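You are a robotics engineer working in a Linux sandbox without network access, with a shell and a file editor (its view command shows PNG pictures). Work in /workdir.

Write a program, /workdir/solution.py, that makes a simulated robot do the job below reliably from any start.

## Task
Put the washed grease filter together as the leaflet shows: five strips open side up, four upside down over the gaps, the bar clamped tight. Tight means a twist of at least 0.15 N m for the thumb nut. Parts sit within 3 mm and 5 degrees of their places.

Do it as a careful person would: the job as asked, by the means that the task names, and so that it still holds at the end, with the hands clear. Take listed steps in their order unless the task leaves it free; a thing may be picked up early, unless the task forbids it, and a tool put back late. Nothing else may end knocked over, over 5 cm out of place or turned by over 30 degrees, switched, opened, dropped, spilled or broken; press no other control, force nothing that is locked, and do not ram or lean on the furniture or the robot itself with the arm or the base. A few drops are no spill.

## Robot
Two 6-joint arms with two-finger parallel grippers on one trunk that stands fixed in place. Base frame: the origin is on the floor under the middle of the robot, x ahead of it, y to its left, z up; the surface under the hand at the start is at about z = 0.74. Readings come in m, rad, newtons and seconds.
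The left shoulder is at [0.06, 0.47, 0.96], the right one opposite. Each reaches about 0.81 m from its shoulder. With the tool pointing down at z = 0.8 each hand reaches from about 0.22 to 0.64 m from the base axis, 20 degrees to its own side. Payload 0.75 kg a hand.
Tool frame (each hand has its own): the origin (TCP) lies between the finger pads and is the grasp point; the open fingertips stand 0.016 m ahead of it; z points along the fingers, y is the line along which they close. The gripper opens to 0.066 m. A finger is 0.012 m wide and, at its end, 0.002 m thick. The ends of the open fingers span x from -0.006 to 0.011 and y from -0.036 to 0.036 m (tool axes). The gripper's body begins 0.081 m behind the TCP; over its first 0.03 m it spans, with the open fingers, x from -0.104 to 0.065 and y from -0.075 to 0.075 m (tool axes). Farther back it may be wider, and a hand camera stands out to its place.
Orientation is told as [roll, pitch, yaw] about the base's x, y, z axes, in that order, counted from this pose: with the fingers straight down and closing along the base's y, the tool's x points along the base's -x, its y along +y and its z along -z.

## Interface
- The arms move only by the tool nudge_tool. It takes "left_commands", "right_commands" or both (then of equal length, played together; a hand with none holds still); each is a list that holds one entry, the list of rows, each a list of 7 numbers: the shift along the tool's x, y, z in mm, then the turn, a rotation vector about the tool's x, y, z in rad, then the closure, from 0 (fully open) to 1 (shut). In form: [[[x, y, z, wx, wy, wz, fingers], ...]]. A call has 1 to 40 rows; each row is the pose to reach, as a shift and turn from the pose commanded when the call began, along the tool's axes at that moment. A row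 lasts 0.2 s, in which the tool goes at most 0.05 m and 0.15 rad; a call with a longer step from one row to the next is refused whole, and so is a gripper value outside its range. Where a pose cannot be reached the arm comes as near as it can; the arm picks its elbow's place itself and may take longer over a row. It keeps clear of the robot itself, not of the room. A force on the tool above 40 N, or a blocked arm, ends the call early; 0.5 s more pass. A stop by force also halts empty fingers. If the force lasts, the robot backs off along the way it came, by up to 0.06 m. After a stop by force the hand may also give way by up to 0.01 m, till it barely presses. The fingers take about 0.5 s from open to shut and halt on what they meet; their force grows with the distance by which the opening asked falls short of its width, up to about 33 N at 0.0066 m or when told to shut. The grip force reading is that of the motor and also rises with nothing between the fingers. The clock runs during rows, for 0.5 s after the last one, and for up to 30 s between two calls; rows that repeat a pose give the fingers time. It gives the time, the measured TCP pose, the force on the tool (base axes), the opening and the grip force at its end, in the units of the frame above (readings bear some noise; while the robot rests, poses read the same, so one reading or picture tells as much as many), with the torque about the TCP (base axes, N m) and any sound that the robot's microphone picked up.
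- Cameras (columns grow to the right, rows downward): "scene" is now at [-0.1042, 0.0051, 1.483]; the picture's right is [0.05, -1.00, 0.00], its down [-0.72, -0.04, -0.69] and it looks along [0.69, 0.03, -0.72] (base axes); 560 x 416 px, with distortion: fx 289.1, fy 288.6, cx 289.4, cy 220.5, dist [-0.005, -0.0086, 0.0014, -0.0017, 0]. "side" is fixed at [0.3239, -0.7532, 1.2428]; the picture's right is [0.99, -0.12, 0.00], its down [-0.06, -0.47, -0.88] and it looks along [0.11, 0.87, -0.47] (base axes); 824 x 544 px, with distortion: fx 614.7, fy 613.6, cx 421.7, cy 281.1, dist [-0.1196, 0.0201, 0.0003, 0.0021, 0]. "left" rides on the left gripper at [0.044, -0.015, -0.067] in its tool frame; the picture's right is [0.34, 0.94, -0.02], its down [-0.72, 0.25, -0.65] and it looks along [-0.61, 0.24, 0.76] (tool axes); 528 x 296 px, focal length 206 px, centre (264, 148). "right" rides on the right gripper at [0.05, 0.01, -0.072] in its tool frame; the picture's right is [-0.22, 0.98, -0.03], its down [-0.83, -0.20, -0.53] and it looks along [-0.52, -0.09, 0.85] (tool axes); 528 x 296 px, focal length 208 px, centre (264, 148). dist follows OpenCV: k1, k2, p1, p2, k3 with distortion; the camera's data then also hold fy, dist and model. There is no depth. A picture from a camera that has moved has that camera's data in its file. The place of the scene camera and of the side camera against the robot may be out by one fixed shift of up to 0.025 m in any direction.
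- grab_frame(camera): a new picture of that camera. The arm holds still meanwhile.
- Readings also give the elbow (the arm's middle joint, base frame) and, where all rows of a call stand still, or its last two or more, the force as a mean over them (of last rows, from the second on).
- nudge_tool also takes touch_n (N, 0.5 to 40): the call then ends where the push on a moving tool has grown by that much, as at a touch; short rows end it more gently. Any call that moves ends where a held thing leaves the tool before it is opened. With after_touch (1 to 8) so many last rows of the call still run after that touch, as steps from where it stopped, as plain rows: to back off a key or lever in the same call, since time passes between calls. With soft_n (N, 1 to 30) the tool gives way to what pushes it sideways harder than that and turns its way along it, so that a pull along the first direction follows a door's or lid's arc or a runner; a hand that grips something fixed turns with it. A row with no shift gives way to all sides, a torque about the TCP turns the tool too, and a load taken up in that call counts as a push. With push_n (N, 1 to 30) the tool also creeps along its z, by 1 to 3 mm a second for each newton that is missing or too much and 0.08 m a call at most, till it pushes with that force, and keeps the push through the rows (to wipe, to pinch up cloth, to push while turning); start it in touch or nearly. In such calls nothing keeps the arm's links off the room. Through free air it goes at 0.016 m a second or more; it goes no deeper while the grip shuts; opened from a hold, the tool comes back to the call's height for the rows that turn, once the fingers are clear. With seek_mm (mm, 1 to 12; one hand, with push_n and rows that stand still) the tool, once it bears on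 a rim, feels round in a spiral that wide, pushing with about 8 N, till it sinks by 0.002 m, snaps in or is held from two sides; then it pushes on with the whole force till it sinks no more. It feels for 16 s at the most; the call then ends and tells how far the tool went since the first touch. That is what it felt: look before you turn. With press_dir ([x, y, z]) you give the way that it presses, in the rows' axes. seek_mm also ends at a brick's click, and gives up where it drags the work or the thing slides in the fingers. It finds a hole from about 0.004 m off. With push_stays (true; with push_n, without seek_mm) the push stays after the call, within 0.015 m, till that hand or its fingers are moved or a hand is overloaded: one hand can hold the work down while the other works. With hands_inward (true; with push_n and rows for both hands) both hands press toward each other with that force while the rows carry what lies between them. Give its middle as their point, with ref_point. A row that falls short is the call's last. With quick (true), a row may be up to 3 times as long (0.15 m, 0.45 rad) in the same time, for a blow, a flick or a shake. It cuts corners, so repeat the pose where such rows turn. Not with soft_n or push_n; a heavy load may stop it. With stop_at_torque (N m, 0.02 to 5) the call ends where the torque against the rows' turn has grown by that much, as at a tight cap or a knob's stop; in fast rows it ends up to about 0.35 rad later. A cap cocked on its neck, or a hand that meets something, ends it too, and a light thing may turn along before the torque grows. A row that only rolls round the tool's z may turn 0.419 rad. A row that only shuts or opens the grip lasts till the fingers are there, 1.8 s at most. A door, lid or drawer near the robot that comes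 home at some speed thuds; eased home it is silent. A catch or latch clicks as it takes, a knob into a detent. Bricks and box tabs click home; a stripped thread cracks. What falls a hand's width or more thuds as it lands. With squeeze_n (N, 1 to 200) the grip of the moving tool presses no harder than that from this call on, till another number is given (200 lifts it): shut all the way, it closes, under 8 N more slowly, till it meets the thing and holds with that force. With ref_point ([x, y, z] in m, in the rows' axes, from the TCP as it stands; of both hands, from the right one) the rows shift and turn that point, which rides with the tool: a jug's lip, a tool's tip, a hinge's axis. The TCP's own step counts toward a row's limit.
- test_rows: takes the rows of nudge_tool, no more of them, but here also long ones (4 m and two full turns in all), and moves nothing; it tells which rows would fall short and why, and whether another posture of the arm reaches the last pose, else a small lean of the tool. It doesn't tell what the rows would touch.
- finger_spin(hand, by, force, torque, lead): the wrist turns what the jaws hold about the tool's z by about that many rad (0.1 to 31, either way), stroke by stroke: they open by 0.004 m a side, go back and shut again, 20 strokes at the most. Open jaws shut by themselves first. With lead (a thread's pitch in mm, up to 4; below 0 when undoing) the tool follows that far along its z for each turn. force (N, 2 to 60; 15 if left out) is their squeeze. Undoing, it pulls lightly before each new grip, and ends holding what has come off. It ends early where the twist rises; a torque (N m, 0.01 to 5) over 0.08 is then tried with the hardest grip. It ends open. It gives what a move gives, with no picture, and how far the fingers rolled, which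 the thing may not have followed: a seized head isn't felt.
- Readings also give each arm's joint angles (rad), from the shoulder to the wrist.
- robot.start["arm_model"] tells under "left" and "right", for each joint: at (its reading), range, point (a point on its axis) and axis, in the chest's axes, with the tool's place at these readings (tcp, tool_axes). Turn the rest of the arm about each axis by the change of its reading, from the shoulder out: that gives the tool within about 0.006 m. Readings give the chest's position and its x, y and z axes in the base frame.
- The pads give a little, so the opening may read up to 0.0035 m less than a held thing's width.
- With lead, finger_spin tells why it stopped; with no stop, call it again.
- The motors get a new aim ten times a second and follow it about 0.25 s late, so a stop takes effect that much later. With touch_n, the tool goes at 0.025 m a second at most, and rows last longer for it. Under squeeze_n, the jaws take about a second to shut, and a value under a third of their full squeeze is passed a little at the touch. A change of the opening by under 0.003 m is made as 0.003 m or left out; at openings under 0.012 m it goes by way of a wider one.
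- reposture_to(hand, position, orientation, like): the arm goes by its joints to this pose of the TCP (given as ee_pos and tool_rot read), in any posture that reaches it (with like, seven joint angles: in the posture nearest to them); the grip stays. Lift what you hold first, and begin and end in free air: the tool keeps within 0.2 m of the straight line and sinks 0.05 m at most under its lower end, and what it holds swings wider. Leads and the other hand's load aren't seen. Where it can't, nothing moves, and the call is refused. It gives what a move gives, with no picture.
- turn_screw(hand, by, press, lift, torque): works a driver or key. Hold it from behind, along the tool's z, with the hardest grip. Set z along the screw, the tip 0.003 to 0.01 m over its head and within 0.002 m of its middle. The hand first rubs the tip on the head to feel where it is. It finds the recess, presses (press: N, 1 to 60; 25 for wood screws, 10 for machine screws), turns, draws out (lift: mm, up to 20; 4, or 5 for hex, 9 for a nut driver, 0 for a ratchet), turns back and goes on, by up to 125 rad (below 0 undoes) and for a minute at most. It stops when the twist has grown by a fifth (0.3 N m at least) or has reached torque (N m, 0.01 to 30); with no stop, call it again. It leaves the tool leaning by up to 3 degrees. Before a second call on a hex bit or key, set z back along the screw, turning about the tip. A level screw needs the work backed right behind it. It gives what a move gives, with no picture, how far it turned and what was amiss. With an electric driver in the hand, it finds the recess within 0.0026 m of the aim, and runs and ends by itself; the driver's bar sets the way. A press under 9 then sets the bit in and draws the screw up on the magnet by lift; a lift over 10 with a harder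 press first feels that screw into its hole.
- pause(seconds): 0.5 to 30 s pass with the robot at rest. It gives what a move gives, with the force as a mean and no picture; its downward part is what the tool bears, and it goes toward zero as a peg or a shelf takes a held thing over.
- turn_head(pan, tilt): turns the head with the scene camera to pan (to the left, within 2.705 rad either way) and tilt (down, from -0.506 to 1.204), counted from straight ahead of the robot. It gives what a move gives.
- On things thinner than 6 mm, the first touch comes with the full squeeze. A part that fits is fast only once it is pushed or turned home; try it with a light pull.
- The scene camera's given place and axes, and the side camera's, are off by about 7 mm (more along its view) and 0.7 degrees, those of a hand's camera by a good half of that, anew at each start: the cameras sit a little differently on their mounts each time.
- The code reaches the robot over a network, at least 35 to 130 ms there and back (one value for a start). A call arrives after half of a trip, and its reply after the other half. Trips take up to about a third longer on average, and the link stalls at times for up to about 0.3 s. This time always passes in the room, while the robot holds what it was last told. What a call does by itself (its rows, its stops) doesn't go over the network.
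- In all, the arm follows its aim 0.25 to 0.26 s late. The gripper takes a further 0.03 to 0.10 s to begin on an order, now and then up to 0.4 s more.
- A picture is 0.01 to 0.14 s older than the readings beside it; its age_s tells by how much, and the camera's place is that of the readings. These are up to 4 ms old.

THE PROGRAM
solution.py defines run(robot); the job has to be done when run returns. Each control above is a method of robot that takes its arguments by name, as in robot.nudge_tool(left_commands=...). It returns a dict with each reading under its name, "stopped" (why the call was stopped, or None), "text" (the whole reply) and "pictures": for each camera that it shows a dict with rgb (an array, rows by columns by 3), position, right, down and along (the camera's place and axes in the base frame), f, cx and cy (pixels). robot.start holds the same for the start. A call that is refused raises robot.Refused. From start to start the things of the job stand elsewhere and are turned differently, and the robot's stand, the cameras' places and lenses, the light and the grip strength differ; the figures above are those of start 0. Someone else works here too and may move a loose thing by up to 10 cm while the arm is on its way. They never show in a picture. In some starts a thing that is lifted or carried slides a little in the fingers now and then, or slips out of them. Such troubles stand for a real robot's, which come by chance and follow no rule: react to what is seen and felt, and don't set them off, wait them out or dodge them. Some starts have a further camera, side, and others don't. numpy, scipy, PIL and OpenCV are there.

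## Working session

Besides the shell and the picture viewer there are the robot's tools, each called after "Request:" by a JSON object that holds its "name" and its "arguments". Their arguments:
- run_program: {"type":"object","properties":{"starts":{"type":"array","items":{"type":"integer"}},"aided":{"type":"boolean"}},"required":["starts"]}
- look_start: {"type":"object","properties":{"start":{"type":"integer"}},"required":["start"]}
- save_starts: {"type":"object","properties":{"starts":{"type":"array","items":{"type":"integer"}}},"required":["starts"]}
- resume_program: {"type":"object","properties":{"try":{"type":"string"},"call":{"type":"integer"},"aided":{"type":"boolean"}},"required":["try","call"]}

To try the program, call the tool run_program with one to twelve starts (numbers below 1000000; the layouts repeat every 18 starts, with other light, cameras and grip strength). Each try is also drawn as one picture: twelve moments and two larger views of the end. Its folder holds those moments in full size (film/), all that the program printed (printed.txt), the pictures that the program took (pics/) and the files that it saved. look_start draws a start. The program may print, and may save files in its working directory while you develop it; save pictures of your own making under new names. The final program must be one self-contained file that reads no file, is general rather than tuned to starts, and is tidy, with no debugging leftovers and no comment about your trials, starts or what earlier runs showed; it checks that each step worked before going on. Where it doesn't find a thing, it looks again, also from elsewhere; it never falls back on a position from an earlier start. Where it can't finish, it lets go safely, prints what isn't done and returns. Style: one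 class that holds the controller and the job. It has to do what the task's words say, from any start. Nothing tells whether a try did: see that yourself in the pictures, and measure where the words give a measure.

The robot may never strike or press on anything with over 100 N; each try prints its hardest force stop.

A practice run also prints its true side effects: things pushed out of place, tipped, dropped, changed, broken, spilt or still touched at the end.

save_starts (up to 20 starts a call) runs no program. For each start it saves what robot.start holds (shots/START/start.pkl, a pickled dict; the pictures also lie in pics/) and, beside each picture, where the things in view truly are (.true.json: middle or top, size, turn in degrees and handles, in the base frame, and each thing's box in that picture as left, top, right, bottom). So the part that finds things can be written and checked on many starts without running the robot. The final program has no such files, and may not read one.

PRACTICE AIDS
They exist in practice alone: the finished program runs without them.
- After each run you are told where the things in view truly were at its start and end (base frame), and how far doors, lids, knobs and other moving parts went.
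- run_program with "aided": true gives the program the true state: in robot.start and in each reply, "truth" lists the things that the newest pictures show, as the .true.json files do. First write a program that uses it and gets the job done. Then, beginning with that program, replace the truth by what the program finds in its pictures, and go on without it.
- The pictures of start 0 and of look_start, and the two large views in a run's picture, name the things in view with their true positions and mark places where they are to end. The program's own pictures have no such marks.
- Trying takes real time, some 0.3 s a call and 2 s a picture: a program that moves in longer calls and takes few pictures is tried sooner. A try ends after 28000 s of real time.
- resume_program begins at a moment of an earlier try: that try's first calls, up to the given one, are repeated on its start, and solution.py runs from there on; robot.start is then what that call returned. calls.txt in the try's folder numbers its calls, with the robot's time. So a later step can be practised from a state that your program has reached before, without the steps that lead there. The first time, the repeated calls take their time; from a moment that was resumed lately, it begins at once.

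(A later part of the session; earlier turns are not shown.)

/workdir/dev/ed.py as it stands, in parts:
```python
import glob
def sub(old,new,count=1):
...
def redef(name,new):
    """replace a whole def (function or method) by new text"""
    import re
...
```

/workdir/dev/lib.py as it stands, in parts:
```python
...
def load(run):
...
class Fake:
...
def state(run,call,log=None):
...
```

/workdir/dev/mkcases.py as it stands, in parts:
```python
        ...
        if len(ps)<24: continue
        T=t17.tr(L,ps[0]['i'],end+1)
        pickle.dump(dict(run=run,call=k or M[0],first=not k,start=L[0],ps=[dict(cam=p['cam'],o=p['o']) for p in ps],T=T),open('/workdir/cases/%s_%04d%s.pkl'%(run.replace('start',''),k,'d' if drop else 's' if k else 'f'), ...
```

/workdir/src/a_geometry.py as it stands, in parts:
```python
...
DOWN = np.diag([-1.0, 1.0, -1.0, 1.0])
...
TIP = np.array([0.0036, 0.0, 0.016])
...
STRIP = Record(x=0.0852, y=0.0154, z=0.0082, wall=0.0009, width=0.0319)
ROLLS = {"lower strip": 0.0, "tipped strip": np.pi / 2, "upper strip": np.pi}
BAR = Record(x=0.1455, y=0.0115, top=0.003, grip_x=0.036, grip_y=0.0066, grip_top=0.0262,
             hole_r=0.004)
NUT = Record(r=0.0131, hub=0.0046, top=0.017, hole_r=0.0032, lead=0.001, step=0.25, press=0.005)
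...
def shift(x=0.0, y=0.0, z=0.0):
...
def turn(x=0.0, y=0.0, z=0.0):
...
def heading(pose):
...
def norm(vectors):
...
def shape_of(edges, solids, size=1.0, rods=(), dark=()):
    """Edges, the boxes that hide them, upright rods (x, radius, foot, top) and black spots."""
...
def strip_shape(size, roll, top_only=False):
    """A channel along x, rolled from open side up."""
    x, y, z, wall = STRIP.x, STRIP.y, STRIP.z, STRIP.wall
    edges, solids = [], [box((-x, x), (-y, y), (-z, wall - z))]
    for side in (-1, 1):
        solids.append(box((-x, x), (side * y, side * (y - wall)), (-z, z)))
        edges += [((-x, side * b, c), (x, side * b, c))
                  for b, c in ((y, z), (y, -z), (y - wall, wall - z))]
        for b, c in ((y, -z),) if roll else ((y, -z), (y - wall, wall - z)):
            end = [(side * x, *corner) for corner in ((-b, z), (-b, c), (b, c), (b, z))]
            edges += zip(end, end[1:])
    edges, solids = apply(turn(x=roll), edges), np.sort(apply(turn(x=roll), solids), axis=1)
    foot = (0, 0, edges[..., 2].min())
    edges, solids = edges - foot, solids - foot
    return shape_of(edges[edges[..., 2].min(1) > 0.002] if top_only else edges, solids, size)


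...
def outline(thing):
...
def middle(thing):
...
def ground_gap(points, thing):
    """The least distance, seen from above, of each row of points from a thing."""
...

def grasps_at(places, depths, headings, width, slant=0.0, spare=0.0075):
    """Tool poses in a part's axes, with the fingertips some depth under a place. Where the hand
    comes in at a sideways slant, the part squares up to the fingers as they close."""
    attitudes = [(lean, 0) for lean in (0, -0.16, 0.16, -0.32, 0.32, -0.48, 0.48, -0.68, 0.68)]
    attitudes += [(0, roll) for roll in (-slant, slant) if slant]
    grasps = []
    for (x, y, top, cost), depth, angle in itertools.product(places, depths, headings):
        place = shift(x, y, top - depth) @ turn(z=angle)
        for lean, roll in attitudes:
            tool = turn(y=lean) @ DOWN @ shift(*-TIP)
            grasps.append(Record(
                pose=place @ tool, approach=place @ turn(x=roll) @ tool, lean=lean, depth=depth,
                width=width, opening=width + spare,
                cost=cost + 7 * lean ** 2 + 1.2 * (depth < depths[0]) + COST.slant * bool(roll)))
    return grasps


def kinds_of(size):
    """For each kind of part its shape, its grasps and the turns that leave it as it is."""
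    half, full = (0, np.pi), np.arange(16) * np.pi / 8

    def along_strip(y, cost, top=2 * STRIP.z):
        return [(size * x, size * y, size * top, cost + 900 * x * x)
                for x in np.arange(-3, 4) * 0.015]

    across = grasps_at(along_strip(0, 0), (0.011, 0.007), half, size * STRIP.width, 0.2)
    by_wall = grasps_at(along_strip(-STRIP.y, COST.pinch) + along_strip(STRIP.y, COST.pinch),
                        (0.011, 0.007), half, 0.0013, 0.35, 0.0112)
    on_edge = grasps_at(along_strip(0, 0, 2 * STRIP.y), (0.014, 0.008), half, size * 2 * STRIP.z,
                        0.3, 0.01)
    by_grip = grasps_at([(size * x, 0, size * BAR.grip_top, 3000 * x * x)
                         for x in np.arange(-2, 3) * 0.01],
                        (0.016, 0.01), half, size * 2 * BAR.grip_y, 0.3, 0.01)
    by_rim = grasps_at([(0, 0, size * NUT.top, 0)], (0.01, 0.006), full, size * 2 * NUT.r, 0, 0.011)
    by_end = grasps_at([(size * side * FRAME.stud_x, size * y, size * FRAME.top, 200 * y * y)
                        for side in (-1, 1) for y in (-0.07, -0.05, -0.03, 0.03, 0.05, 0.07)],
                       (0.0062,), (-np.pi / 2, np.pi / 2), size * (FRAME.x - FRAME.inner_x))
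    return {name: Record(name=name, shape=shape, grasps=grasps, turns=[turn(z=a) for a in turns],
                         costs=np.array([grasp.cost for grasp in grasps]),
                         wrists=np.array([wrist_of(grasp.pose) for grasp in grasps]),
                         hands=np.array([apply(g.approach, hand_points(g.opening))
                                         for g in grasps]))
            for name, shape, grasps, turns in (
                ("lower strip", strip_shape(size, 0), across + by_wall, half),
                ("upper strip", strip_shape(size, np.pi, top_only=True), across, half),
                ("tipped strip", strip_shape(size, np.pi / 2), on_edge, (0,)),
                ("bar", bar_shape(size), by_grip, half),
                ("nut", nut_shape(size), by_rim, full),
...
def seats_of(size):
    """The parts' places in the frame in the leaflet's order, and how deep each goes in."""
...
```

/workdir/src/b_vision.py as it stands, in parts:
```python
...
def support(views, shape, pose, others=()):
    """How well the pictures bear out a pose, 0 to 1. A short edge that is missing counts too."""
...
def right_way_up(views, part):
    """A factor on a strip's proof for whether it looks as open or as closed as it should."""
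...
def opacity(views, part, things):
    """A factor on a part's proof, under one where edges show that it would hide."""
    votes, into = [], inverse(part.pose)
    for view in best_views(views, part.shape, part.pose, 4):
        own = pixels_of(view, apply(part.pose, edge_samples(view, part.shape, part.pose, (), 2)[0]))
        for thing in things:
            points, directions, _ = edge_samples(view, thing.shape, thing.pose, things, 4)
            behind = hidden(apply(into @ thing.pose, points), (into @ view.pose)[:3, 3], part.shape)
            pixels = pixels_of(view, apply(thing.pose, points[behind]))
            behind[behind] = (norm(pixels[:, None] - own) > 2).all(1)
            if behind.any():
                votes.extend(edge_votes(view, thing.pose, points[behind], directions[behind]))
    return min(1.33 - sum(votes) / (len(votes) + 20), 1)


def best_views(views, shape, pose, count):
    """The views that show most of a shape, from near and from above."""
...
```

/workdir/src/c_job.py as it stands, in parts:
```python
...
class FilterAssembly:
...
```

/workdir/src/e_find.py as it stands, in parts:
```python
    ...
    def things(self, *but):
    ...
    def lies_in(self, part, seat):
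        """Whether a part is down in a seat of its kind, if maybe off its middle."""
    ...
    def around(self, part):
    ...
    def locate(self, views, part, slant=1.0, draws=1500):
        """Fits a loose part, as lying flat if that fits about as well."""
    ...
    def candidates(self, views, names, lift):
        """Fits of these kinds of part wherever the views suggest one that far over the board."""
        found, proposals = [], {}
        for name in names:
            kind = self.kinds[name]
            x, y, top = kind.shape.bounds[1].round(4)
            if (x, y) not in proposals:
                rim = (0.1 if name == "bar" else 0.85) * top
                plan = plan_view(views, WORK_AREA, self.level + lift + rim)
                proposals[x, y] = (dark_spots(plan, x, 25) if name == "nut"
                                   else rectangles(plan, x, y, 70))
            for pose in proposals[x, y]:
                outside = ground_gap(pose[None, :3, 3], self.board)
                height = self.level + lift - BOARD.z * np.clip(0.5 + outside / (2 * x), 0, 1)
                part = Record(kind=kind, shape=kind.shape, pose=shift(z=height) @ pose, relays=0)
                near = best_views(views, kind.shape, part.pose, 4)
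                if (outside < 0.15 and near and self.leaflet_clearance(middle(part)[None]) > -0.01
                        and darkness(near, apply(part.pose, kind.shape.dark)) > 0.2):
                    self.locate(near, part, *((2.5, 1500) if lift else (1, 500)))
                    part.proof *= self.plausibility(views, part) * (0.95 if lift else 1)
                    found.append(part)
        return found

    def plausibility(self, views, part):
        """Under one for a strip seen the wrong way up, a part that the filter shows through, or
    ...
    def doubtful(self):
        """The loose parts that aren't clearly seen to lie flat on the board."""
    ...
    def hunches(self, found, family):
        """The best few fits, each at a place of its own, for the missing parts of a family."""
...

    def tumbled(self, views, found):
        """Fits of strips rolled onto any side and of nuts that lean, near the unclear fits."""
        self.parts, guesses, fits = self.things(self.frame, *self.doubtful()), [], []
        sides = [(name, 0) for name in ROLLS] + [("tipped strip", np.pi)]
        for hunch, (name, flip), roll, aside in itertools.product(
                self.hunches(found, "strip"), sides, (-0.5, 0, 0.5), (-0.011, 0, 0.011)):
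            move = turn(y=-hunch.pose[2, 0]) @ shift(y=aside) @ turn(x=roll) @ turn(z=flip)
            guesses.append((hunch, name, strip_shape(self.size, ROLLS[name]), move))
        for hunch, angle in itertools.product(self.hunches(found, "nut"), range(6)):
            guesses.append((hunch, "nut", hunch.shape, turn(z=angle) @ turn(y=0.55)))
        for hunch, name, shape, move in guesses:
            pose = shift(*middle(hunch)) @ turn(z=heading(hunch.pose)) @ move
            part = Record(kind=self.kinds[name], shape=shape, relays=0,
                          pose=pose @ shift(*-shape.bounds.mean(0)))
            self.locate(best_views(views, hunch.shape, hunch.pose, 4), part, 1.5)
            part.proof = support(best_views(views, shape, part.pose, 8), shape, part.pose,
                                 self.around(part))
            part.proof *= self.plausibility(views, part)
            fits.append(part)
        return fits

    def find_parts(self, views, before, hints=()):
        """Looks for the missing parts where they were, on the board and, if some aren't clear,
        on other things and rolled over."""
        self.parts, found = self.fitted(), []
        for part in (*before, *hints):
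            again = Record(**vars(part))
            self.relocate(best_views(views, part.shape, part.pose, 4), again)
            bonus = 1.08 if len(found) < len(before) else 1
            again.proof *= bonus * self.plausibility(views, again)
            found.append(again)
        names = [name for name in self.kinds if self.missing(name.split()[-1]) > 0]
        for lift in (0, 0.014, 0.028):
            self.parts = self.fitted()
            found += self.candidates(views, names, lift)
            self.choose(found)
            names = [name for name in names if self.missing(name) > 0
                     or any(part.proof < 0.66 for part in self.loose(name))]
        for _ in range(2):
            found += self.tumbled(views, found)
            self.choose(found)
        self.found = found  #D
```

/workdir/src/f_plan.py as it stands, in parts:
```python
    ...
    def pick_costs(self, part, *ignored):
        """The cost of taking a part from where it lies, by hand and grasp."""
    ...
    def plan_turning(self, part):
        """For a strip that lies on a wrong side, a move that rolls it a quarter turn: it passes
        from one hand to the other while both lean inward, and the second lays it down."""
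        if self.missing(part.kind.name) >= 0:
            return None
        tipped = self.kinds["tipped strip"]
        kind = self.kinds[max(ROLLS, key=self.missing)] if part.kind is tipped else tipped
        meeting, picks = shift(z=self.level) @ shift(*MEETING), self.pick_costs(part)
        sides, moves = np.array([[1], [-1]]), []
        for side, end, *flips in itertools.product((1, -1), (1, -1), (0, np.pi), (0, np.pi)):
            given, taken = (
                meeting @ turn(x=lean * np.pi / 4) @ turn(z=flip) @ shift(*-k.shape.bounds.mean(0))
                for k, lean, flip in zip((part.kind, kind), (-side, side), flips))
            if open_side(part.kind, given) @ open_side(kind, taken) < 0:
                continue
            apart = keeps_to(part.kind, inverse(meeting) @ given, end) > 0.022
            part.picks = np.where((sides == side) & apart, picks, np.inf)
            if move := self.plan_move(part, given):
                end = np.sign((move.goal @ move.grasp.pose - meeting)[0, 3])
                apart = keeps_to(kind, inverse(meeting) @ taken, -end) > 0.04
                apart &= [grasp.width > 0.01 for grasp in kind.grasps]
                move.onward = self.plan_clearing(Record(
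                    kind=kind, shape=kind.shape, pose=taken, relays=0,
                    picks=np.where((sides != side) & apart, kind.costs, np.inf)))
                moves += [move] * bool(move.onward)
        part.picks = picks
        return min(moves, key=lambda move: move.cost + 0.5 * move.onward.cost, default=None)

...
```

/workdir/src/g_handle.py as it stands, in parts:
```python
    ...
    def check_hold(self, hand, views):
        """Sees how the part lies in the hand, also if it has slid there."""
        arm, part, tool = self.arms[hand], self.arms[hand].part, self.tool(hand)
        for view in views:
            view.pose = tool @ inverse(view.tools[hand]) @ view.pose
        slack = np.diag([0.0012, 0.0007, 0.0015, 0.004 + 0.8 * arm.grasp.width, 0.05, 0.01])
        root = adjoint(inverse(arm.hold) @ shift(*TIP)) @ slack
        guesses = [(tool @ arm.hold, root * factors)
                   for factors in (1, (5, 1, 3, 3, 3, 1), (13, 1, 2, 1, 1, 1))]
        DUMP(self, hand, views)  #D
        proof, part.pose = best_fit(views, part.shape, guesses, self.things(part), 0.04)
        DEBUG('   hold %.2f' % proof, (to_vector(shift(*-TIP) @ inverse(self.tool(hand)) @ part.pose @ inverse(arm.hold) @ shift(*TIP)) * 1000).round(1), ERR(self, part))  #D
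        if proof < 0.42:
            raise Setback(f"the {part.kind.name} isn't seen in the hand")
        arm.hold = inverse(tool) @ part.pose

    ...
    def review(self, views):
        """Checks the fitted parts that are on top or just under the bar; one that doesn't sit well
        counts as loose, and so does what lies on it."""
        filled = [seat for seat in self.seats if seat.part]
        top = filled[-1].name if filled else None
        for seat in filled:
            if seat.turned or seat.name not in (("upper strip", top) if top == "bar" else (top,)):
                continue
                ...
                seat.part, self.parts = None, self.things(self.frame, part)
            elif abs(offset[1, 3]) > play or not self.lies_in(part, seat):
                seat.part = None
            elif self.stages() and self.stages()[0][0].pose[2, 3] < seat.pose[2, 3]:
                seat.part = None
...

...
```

```bash
cd /workdir/dev && export OMP_NUM_THREADS=1 && cat > t26.py <<'E'
from lib import *
import lib; lib.DEBUG=lambda *a,**k:None
out={}
for f in sorted(glob.glob('/workdir/cases/*f.pkl')):
    c=pickle.load(open(f,'rb')); r=Fake([c['start']]); J=FilterAssembly(r)
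    J.arms,J.size,J.frame,J.level=pickle.load(open(f"/workdir/runs/{c['run']}/cal.pkl",'rb'))
    J.kinds,J.seats=kinds_of(J.size),seats_of(J.size); state(c['run'],c['call'],(None,None,J,r,None))
    out[f]=np.array([J.pick_costs(p).min() for p in J.things()])
if os.path.exists('/tmp/picks.pkl'):
    old=pickle.load(open('/tmp/picks.pkl','rb'))
    for f in out:
        d=~np.isclose(old[f],out[f],atol=0.2)
        if d.any(): print(f,old[f][d],out[f][d])
else: pickle.dump(out,open('/tmp/picks.pkl','wb'))
E
python3 t26.py; python3 - <<'E'
from ed import *
sub('''    return shape_of(edges[edges[..., 2].min(1) > 0.002] if top_only else edges, solids, size)
''','''    shape = shape_of(edges[edges[..., 2].min(1) > 0.002] if top_only else edges, solids, size)
    if roll:
        shape.blocks = shape.bounds[None]
    return shape
''')
sub('''def grasps_at(places, depths, headings, width, slant=0.0, spare=0.0075):''','''def grasps_at(places, depths, headings, width, slants=(), spare=0.0075):''')
sub('''    attitudes += [(0, roll) for roll in (-slant, slant) if slant]
''','''    attitudes += [(0, roll) for slant in slants for roll in (-slant, slant)]
''')
sub('''            tool = turn(y=lean) @ DOWN @ shift(*-TIP)
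''','''            if depth - abs(roll) * width / 2 < 0.003:
                continue
            tool = turn(y=lean) @ DOWN @ shift(*-TIP)
''')
sub("half, size * STRIP.width, 0.2)","half, size * STRIP.width, (0.2, 0.42))")
sub("half, 0.0013, 0.35, 0.0112)","half, 0.0013, (0.35,), 0.0112)")
sub('''(0.014, 0.008), half, size * 2 * STRIP.z,
                        0.3, 0.01)''','''(0.014, 0.0055), half,
                        size * 2 * STRIP.z, (0.3,), 0.01)''')
sub("size * 2 * BAR.grip_y, 0.3, 0.01)","size * 2 * BAR.grip_y, (0.3,), 0.01)")
sub("full, size * 2 * NUT.r, 0, 0.011)","full, size * 2 * NUT.r,\n                       spare=0.011)")
sub('''    return {name: Record(name=name, shape=shape, grasps=grasps, turns=[turn(z=a) for a in turns],
''','''    return {name: Record(name=name, shape=shape, grasps=grasps, turns=[turn(z=a) for a in turns],
                         whole=strip_shape(size, ROLLS[name]) if name in ROLLS else shape,
''')
sub('''                part = Record(kind=kind, shape=kind.shape, pose=shift(z=height) @ pose, relays=0)
''','''                part = Record(kind=kind, shape=kind.whole if lift else kind.shape, relays=0,
                              pose=shift(z=height) @ pose)
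''')
sub('''                    part.proof *= self.plausibility(views, part) * (0.95 if lift else 1)
''','''                    self.weigh(views, part)
''')
redef('plausibility','''
    def weigh(self, views, part):
        """Lowers the proof of a strip that is seen the wrong way up, and of a part where one was
        sought in vain. One that lies on others must suit more views and hide what is under it."""
        if part.proof < 0.35 or part.pose[2, 2] < 0.65:
            part.proof /= 2
            return
        under = [thing for thing in self.things(part) if ground_gap(outline(part), thing) < 0]
        if under or part.pose[2, 3] > self.level + 0.004:
            near = best_views(views, part.shape, part.pose, 8)
            part.shape = part.kind.whole
            part.proof = support(near, part.shape, part.pose, self.around(part))
            part.proof *= 0.97 * opacity(near[:4], part, under)
        misses = sum(name == part.kind.name and norm(place - middle(part)) < 0.008
                     for name, place in self.phantoms)
        part.proof *= right_way_up(views, part) * 0.88 ** misses
''')
sub('''    for view in best_views(views, part.shape, part.pose, 4):
        own =''','''    for view in views:
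        own =''')
redef('tumbled','''
    def tumbled(self, views, found):
        """Fits of strips rolled onto any side and of nuts that lean, near the unclear fits."""
        self.parts, guesses, fits = self.things(self.frame, *self.doubtful()), [], []
        sides = [(name, 0) for name in ROLLS] + [("tipped strip", np.pi)]
        for hunch, (name, flip), roll, aside in itertools.product(
                self.hunches(found, "strip"), sides, (-0.5, 0, 0.5), (-0.011, 0, 0.011)):
            move = turn(y=-hunch.pose[2, 0]) @ shift(y=aside) @ turn(x=roll) @ turn(z=flip)
            guesses.append((hunch, self.kinds[name], move))
        for hunch, angle in itertools.product(self.hunches(found, "nut"), range(6)):
            guesses.append((hunch, hunch.kind, turn(z=angle) @ turn(y=0.55)))
        for hunch, kind, move in guesses:
            pose = shift(*middle(hunch)) @ turn(z=heading(hunch.pose)) @ move
            fits.append(Record(kind=kind, shape=kind.whole, relays=0,
                               pose=pose @ shift(*-kind.shape.bounds.mean(0))))
            self.locate(best_views(views, hunch.shape, hunch.pose, 4), fits[-1], 1.5)
            self.weigh(views, fits[-1])
        return fits
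''')
sub('''            bonus = 1.08 if len(found) < len(before) else 1
            again.proof *= bonus * self.plausibility(views, again)
''','''            self.weigh(views, again)
            if len(found) < len(before) and norm(middle(again) - middle(part)) < 0.005:
                again.proof *= 1.08
''')
sub('''                apart &= [grasp.width > 0.01 for grasp in kind.grasps]
''','''                apart &= [min(grasp.width, grasp.depth) > 0.01 for grasp in kind.grasps]
''')
sub('''            part.picks = np.where((sides == side)''','''            apart &= [grasp.depth > 0.01 for grasp in part.kind.grasps]
            part.picks = np.where((sides == side)''')
sub('''            elif abs(offset[1, 3]) > play or not self.lies_in(part, seat):
                seat.part = None
''','''            elif abs(offset[1, 3]) > play or not self.lies_in(part, seat):
                seat.part, part.shape = None, part.kind.whole
''')
E
python3 t26.py; sed -i 's/^        T=t17.tr/        if run.startswith("03") and os.path.exists(f"\/workdir\/runs\/{run}\/BASE"): pass\n        T=t17.tr/' mkcases.py; sed -i '/BASE/d' mkcases.py; cat t17.py | head -20
```

```text
from lib import *
import re
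def tr(L,a,b):
    T={}
    for q in L[a:b]:
        if q.get('call')=='grab_frame':
            for t in q.get('truth') or []:
                if t['name'] in ('baffle strip','clamp bar','thumb nut','filter frame'):
                    for k in [k for k in T if k[0]==t['name'] and norm(np.array(k[1])-t['centre'])<0.003]: del T[k]
                    T[t['name'],tuple(t['centre'])]=t
    return list(T.values())
if __name__=='__main__':
  for f in sorted(glob.glob('/workdir/runs/%s*/printed.txt'%sys.argv[1])):
    txt=open(f).read(); run=f.split('/')[-2]; L,P=load(run); print('==',run)
    S=[(int(m[2]),m[1]) for m in re.finditer(r'Setback: (.*)\n   at call (\d+)',txt)]
    for k,why in S:
        if 'INJECTED' not in why and 'left the tool' not in why: print('       >',k,why[:48]); continue
        T=tr(L,k,k+70); F=[t for t in T if t['name']=='filter frame']
        if not F: continue
        F=tpose(F[0]); s=F[2,3]
```

```bash
cd /workdir; ls; ls dev; wc -l src/*.py; cat dev/final.sh; cat dev/mk.sh; ps aux | grep python | head
```

```text
cases
dev
pics
runs
shots
solution.py
src
start0
v
an1.py
base0.py
cal0.pkl
cal1.pkl
cal10.pkl
cal13.pkl
cal2.pkl
cal3.pkl
ctx.sh
data.py
e1.py
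e2.py
e3.py
e4.py
e5.py
e6.py
ed.py
f1.py
f2.py
f3.py
final.sh
fv.pkl
fv2.pkl
g1.py
g2.py
harness.py
k1.py
kin.py
lib.py
lint.py
mk.sh
mkcases.py
mont.py
sol_026.py
sum.sh
t1.py
t10.py
t11.py
t12.py
t13.py
t14.py
t15.py
t16.py
t17.py
t18.py
t19.py
t2.py
t20.py
t21.py
t22.py
t23.py
t24.py
t25.py
t26.py
t3.py
t4.py
t5.py
t6.py
t7.py
t8.py
t9.py
vis0.py
   503 src/a_geometry.py
   402 src/b_vision.py
   147 src/c_job.py
   176 src/d_motion.py
   317 src/e_find.py
   244 src/f_plan.py
   267 src/g_handle.py
   128 src/h_nuts.py
  2184 total
#!/bin/bash
cd /workdir
{ for f in src/*.py; do grep -v '#D$' $f; done; printf '\n\ndef run(robot):\n    FilterAssembly(robot).run()\n'; } > solution.py
python3 -m py_compile solution.py && rm -rf __pycache__; wc -l solution.py
#!/bin/bash
# mk.sh experiment.py [run call]
cat /workdir/src/*.py /workdir/dev/harness.py "$1" > /workdir/solution.py
if [ -n "$2" ]; then python3 -c "
import base64,zlib
print('STATE =',base64.b64encode(zlib.compress(open('/workdir/runs/$2/state$3.pkl','rb').read()))); print('BASE = $3')" >> /workdir/solution.py; fi
python3 -m py_compile /workdir/solution.py && rm -rf /workdir/__pycache__
python3 -m pyflakes /workdir/solution.py 2>/dev/null | grep -v STATE | head
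agent    10141  0.0  0.0   4320  2692 ?        S    06:20   0:00 grep python
```

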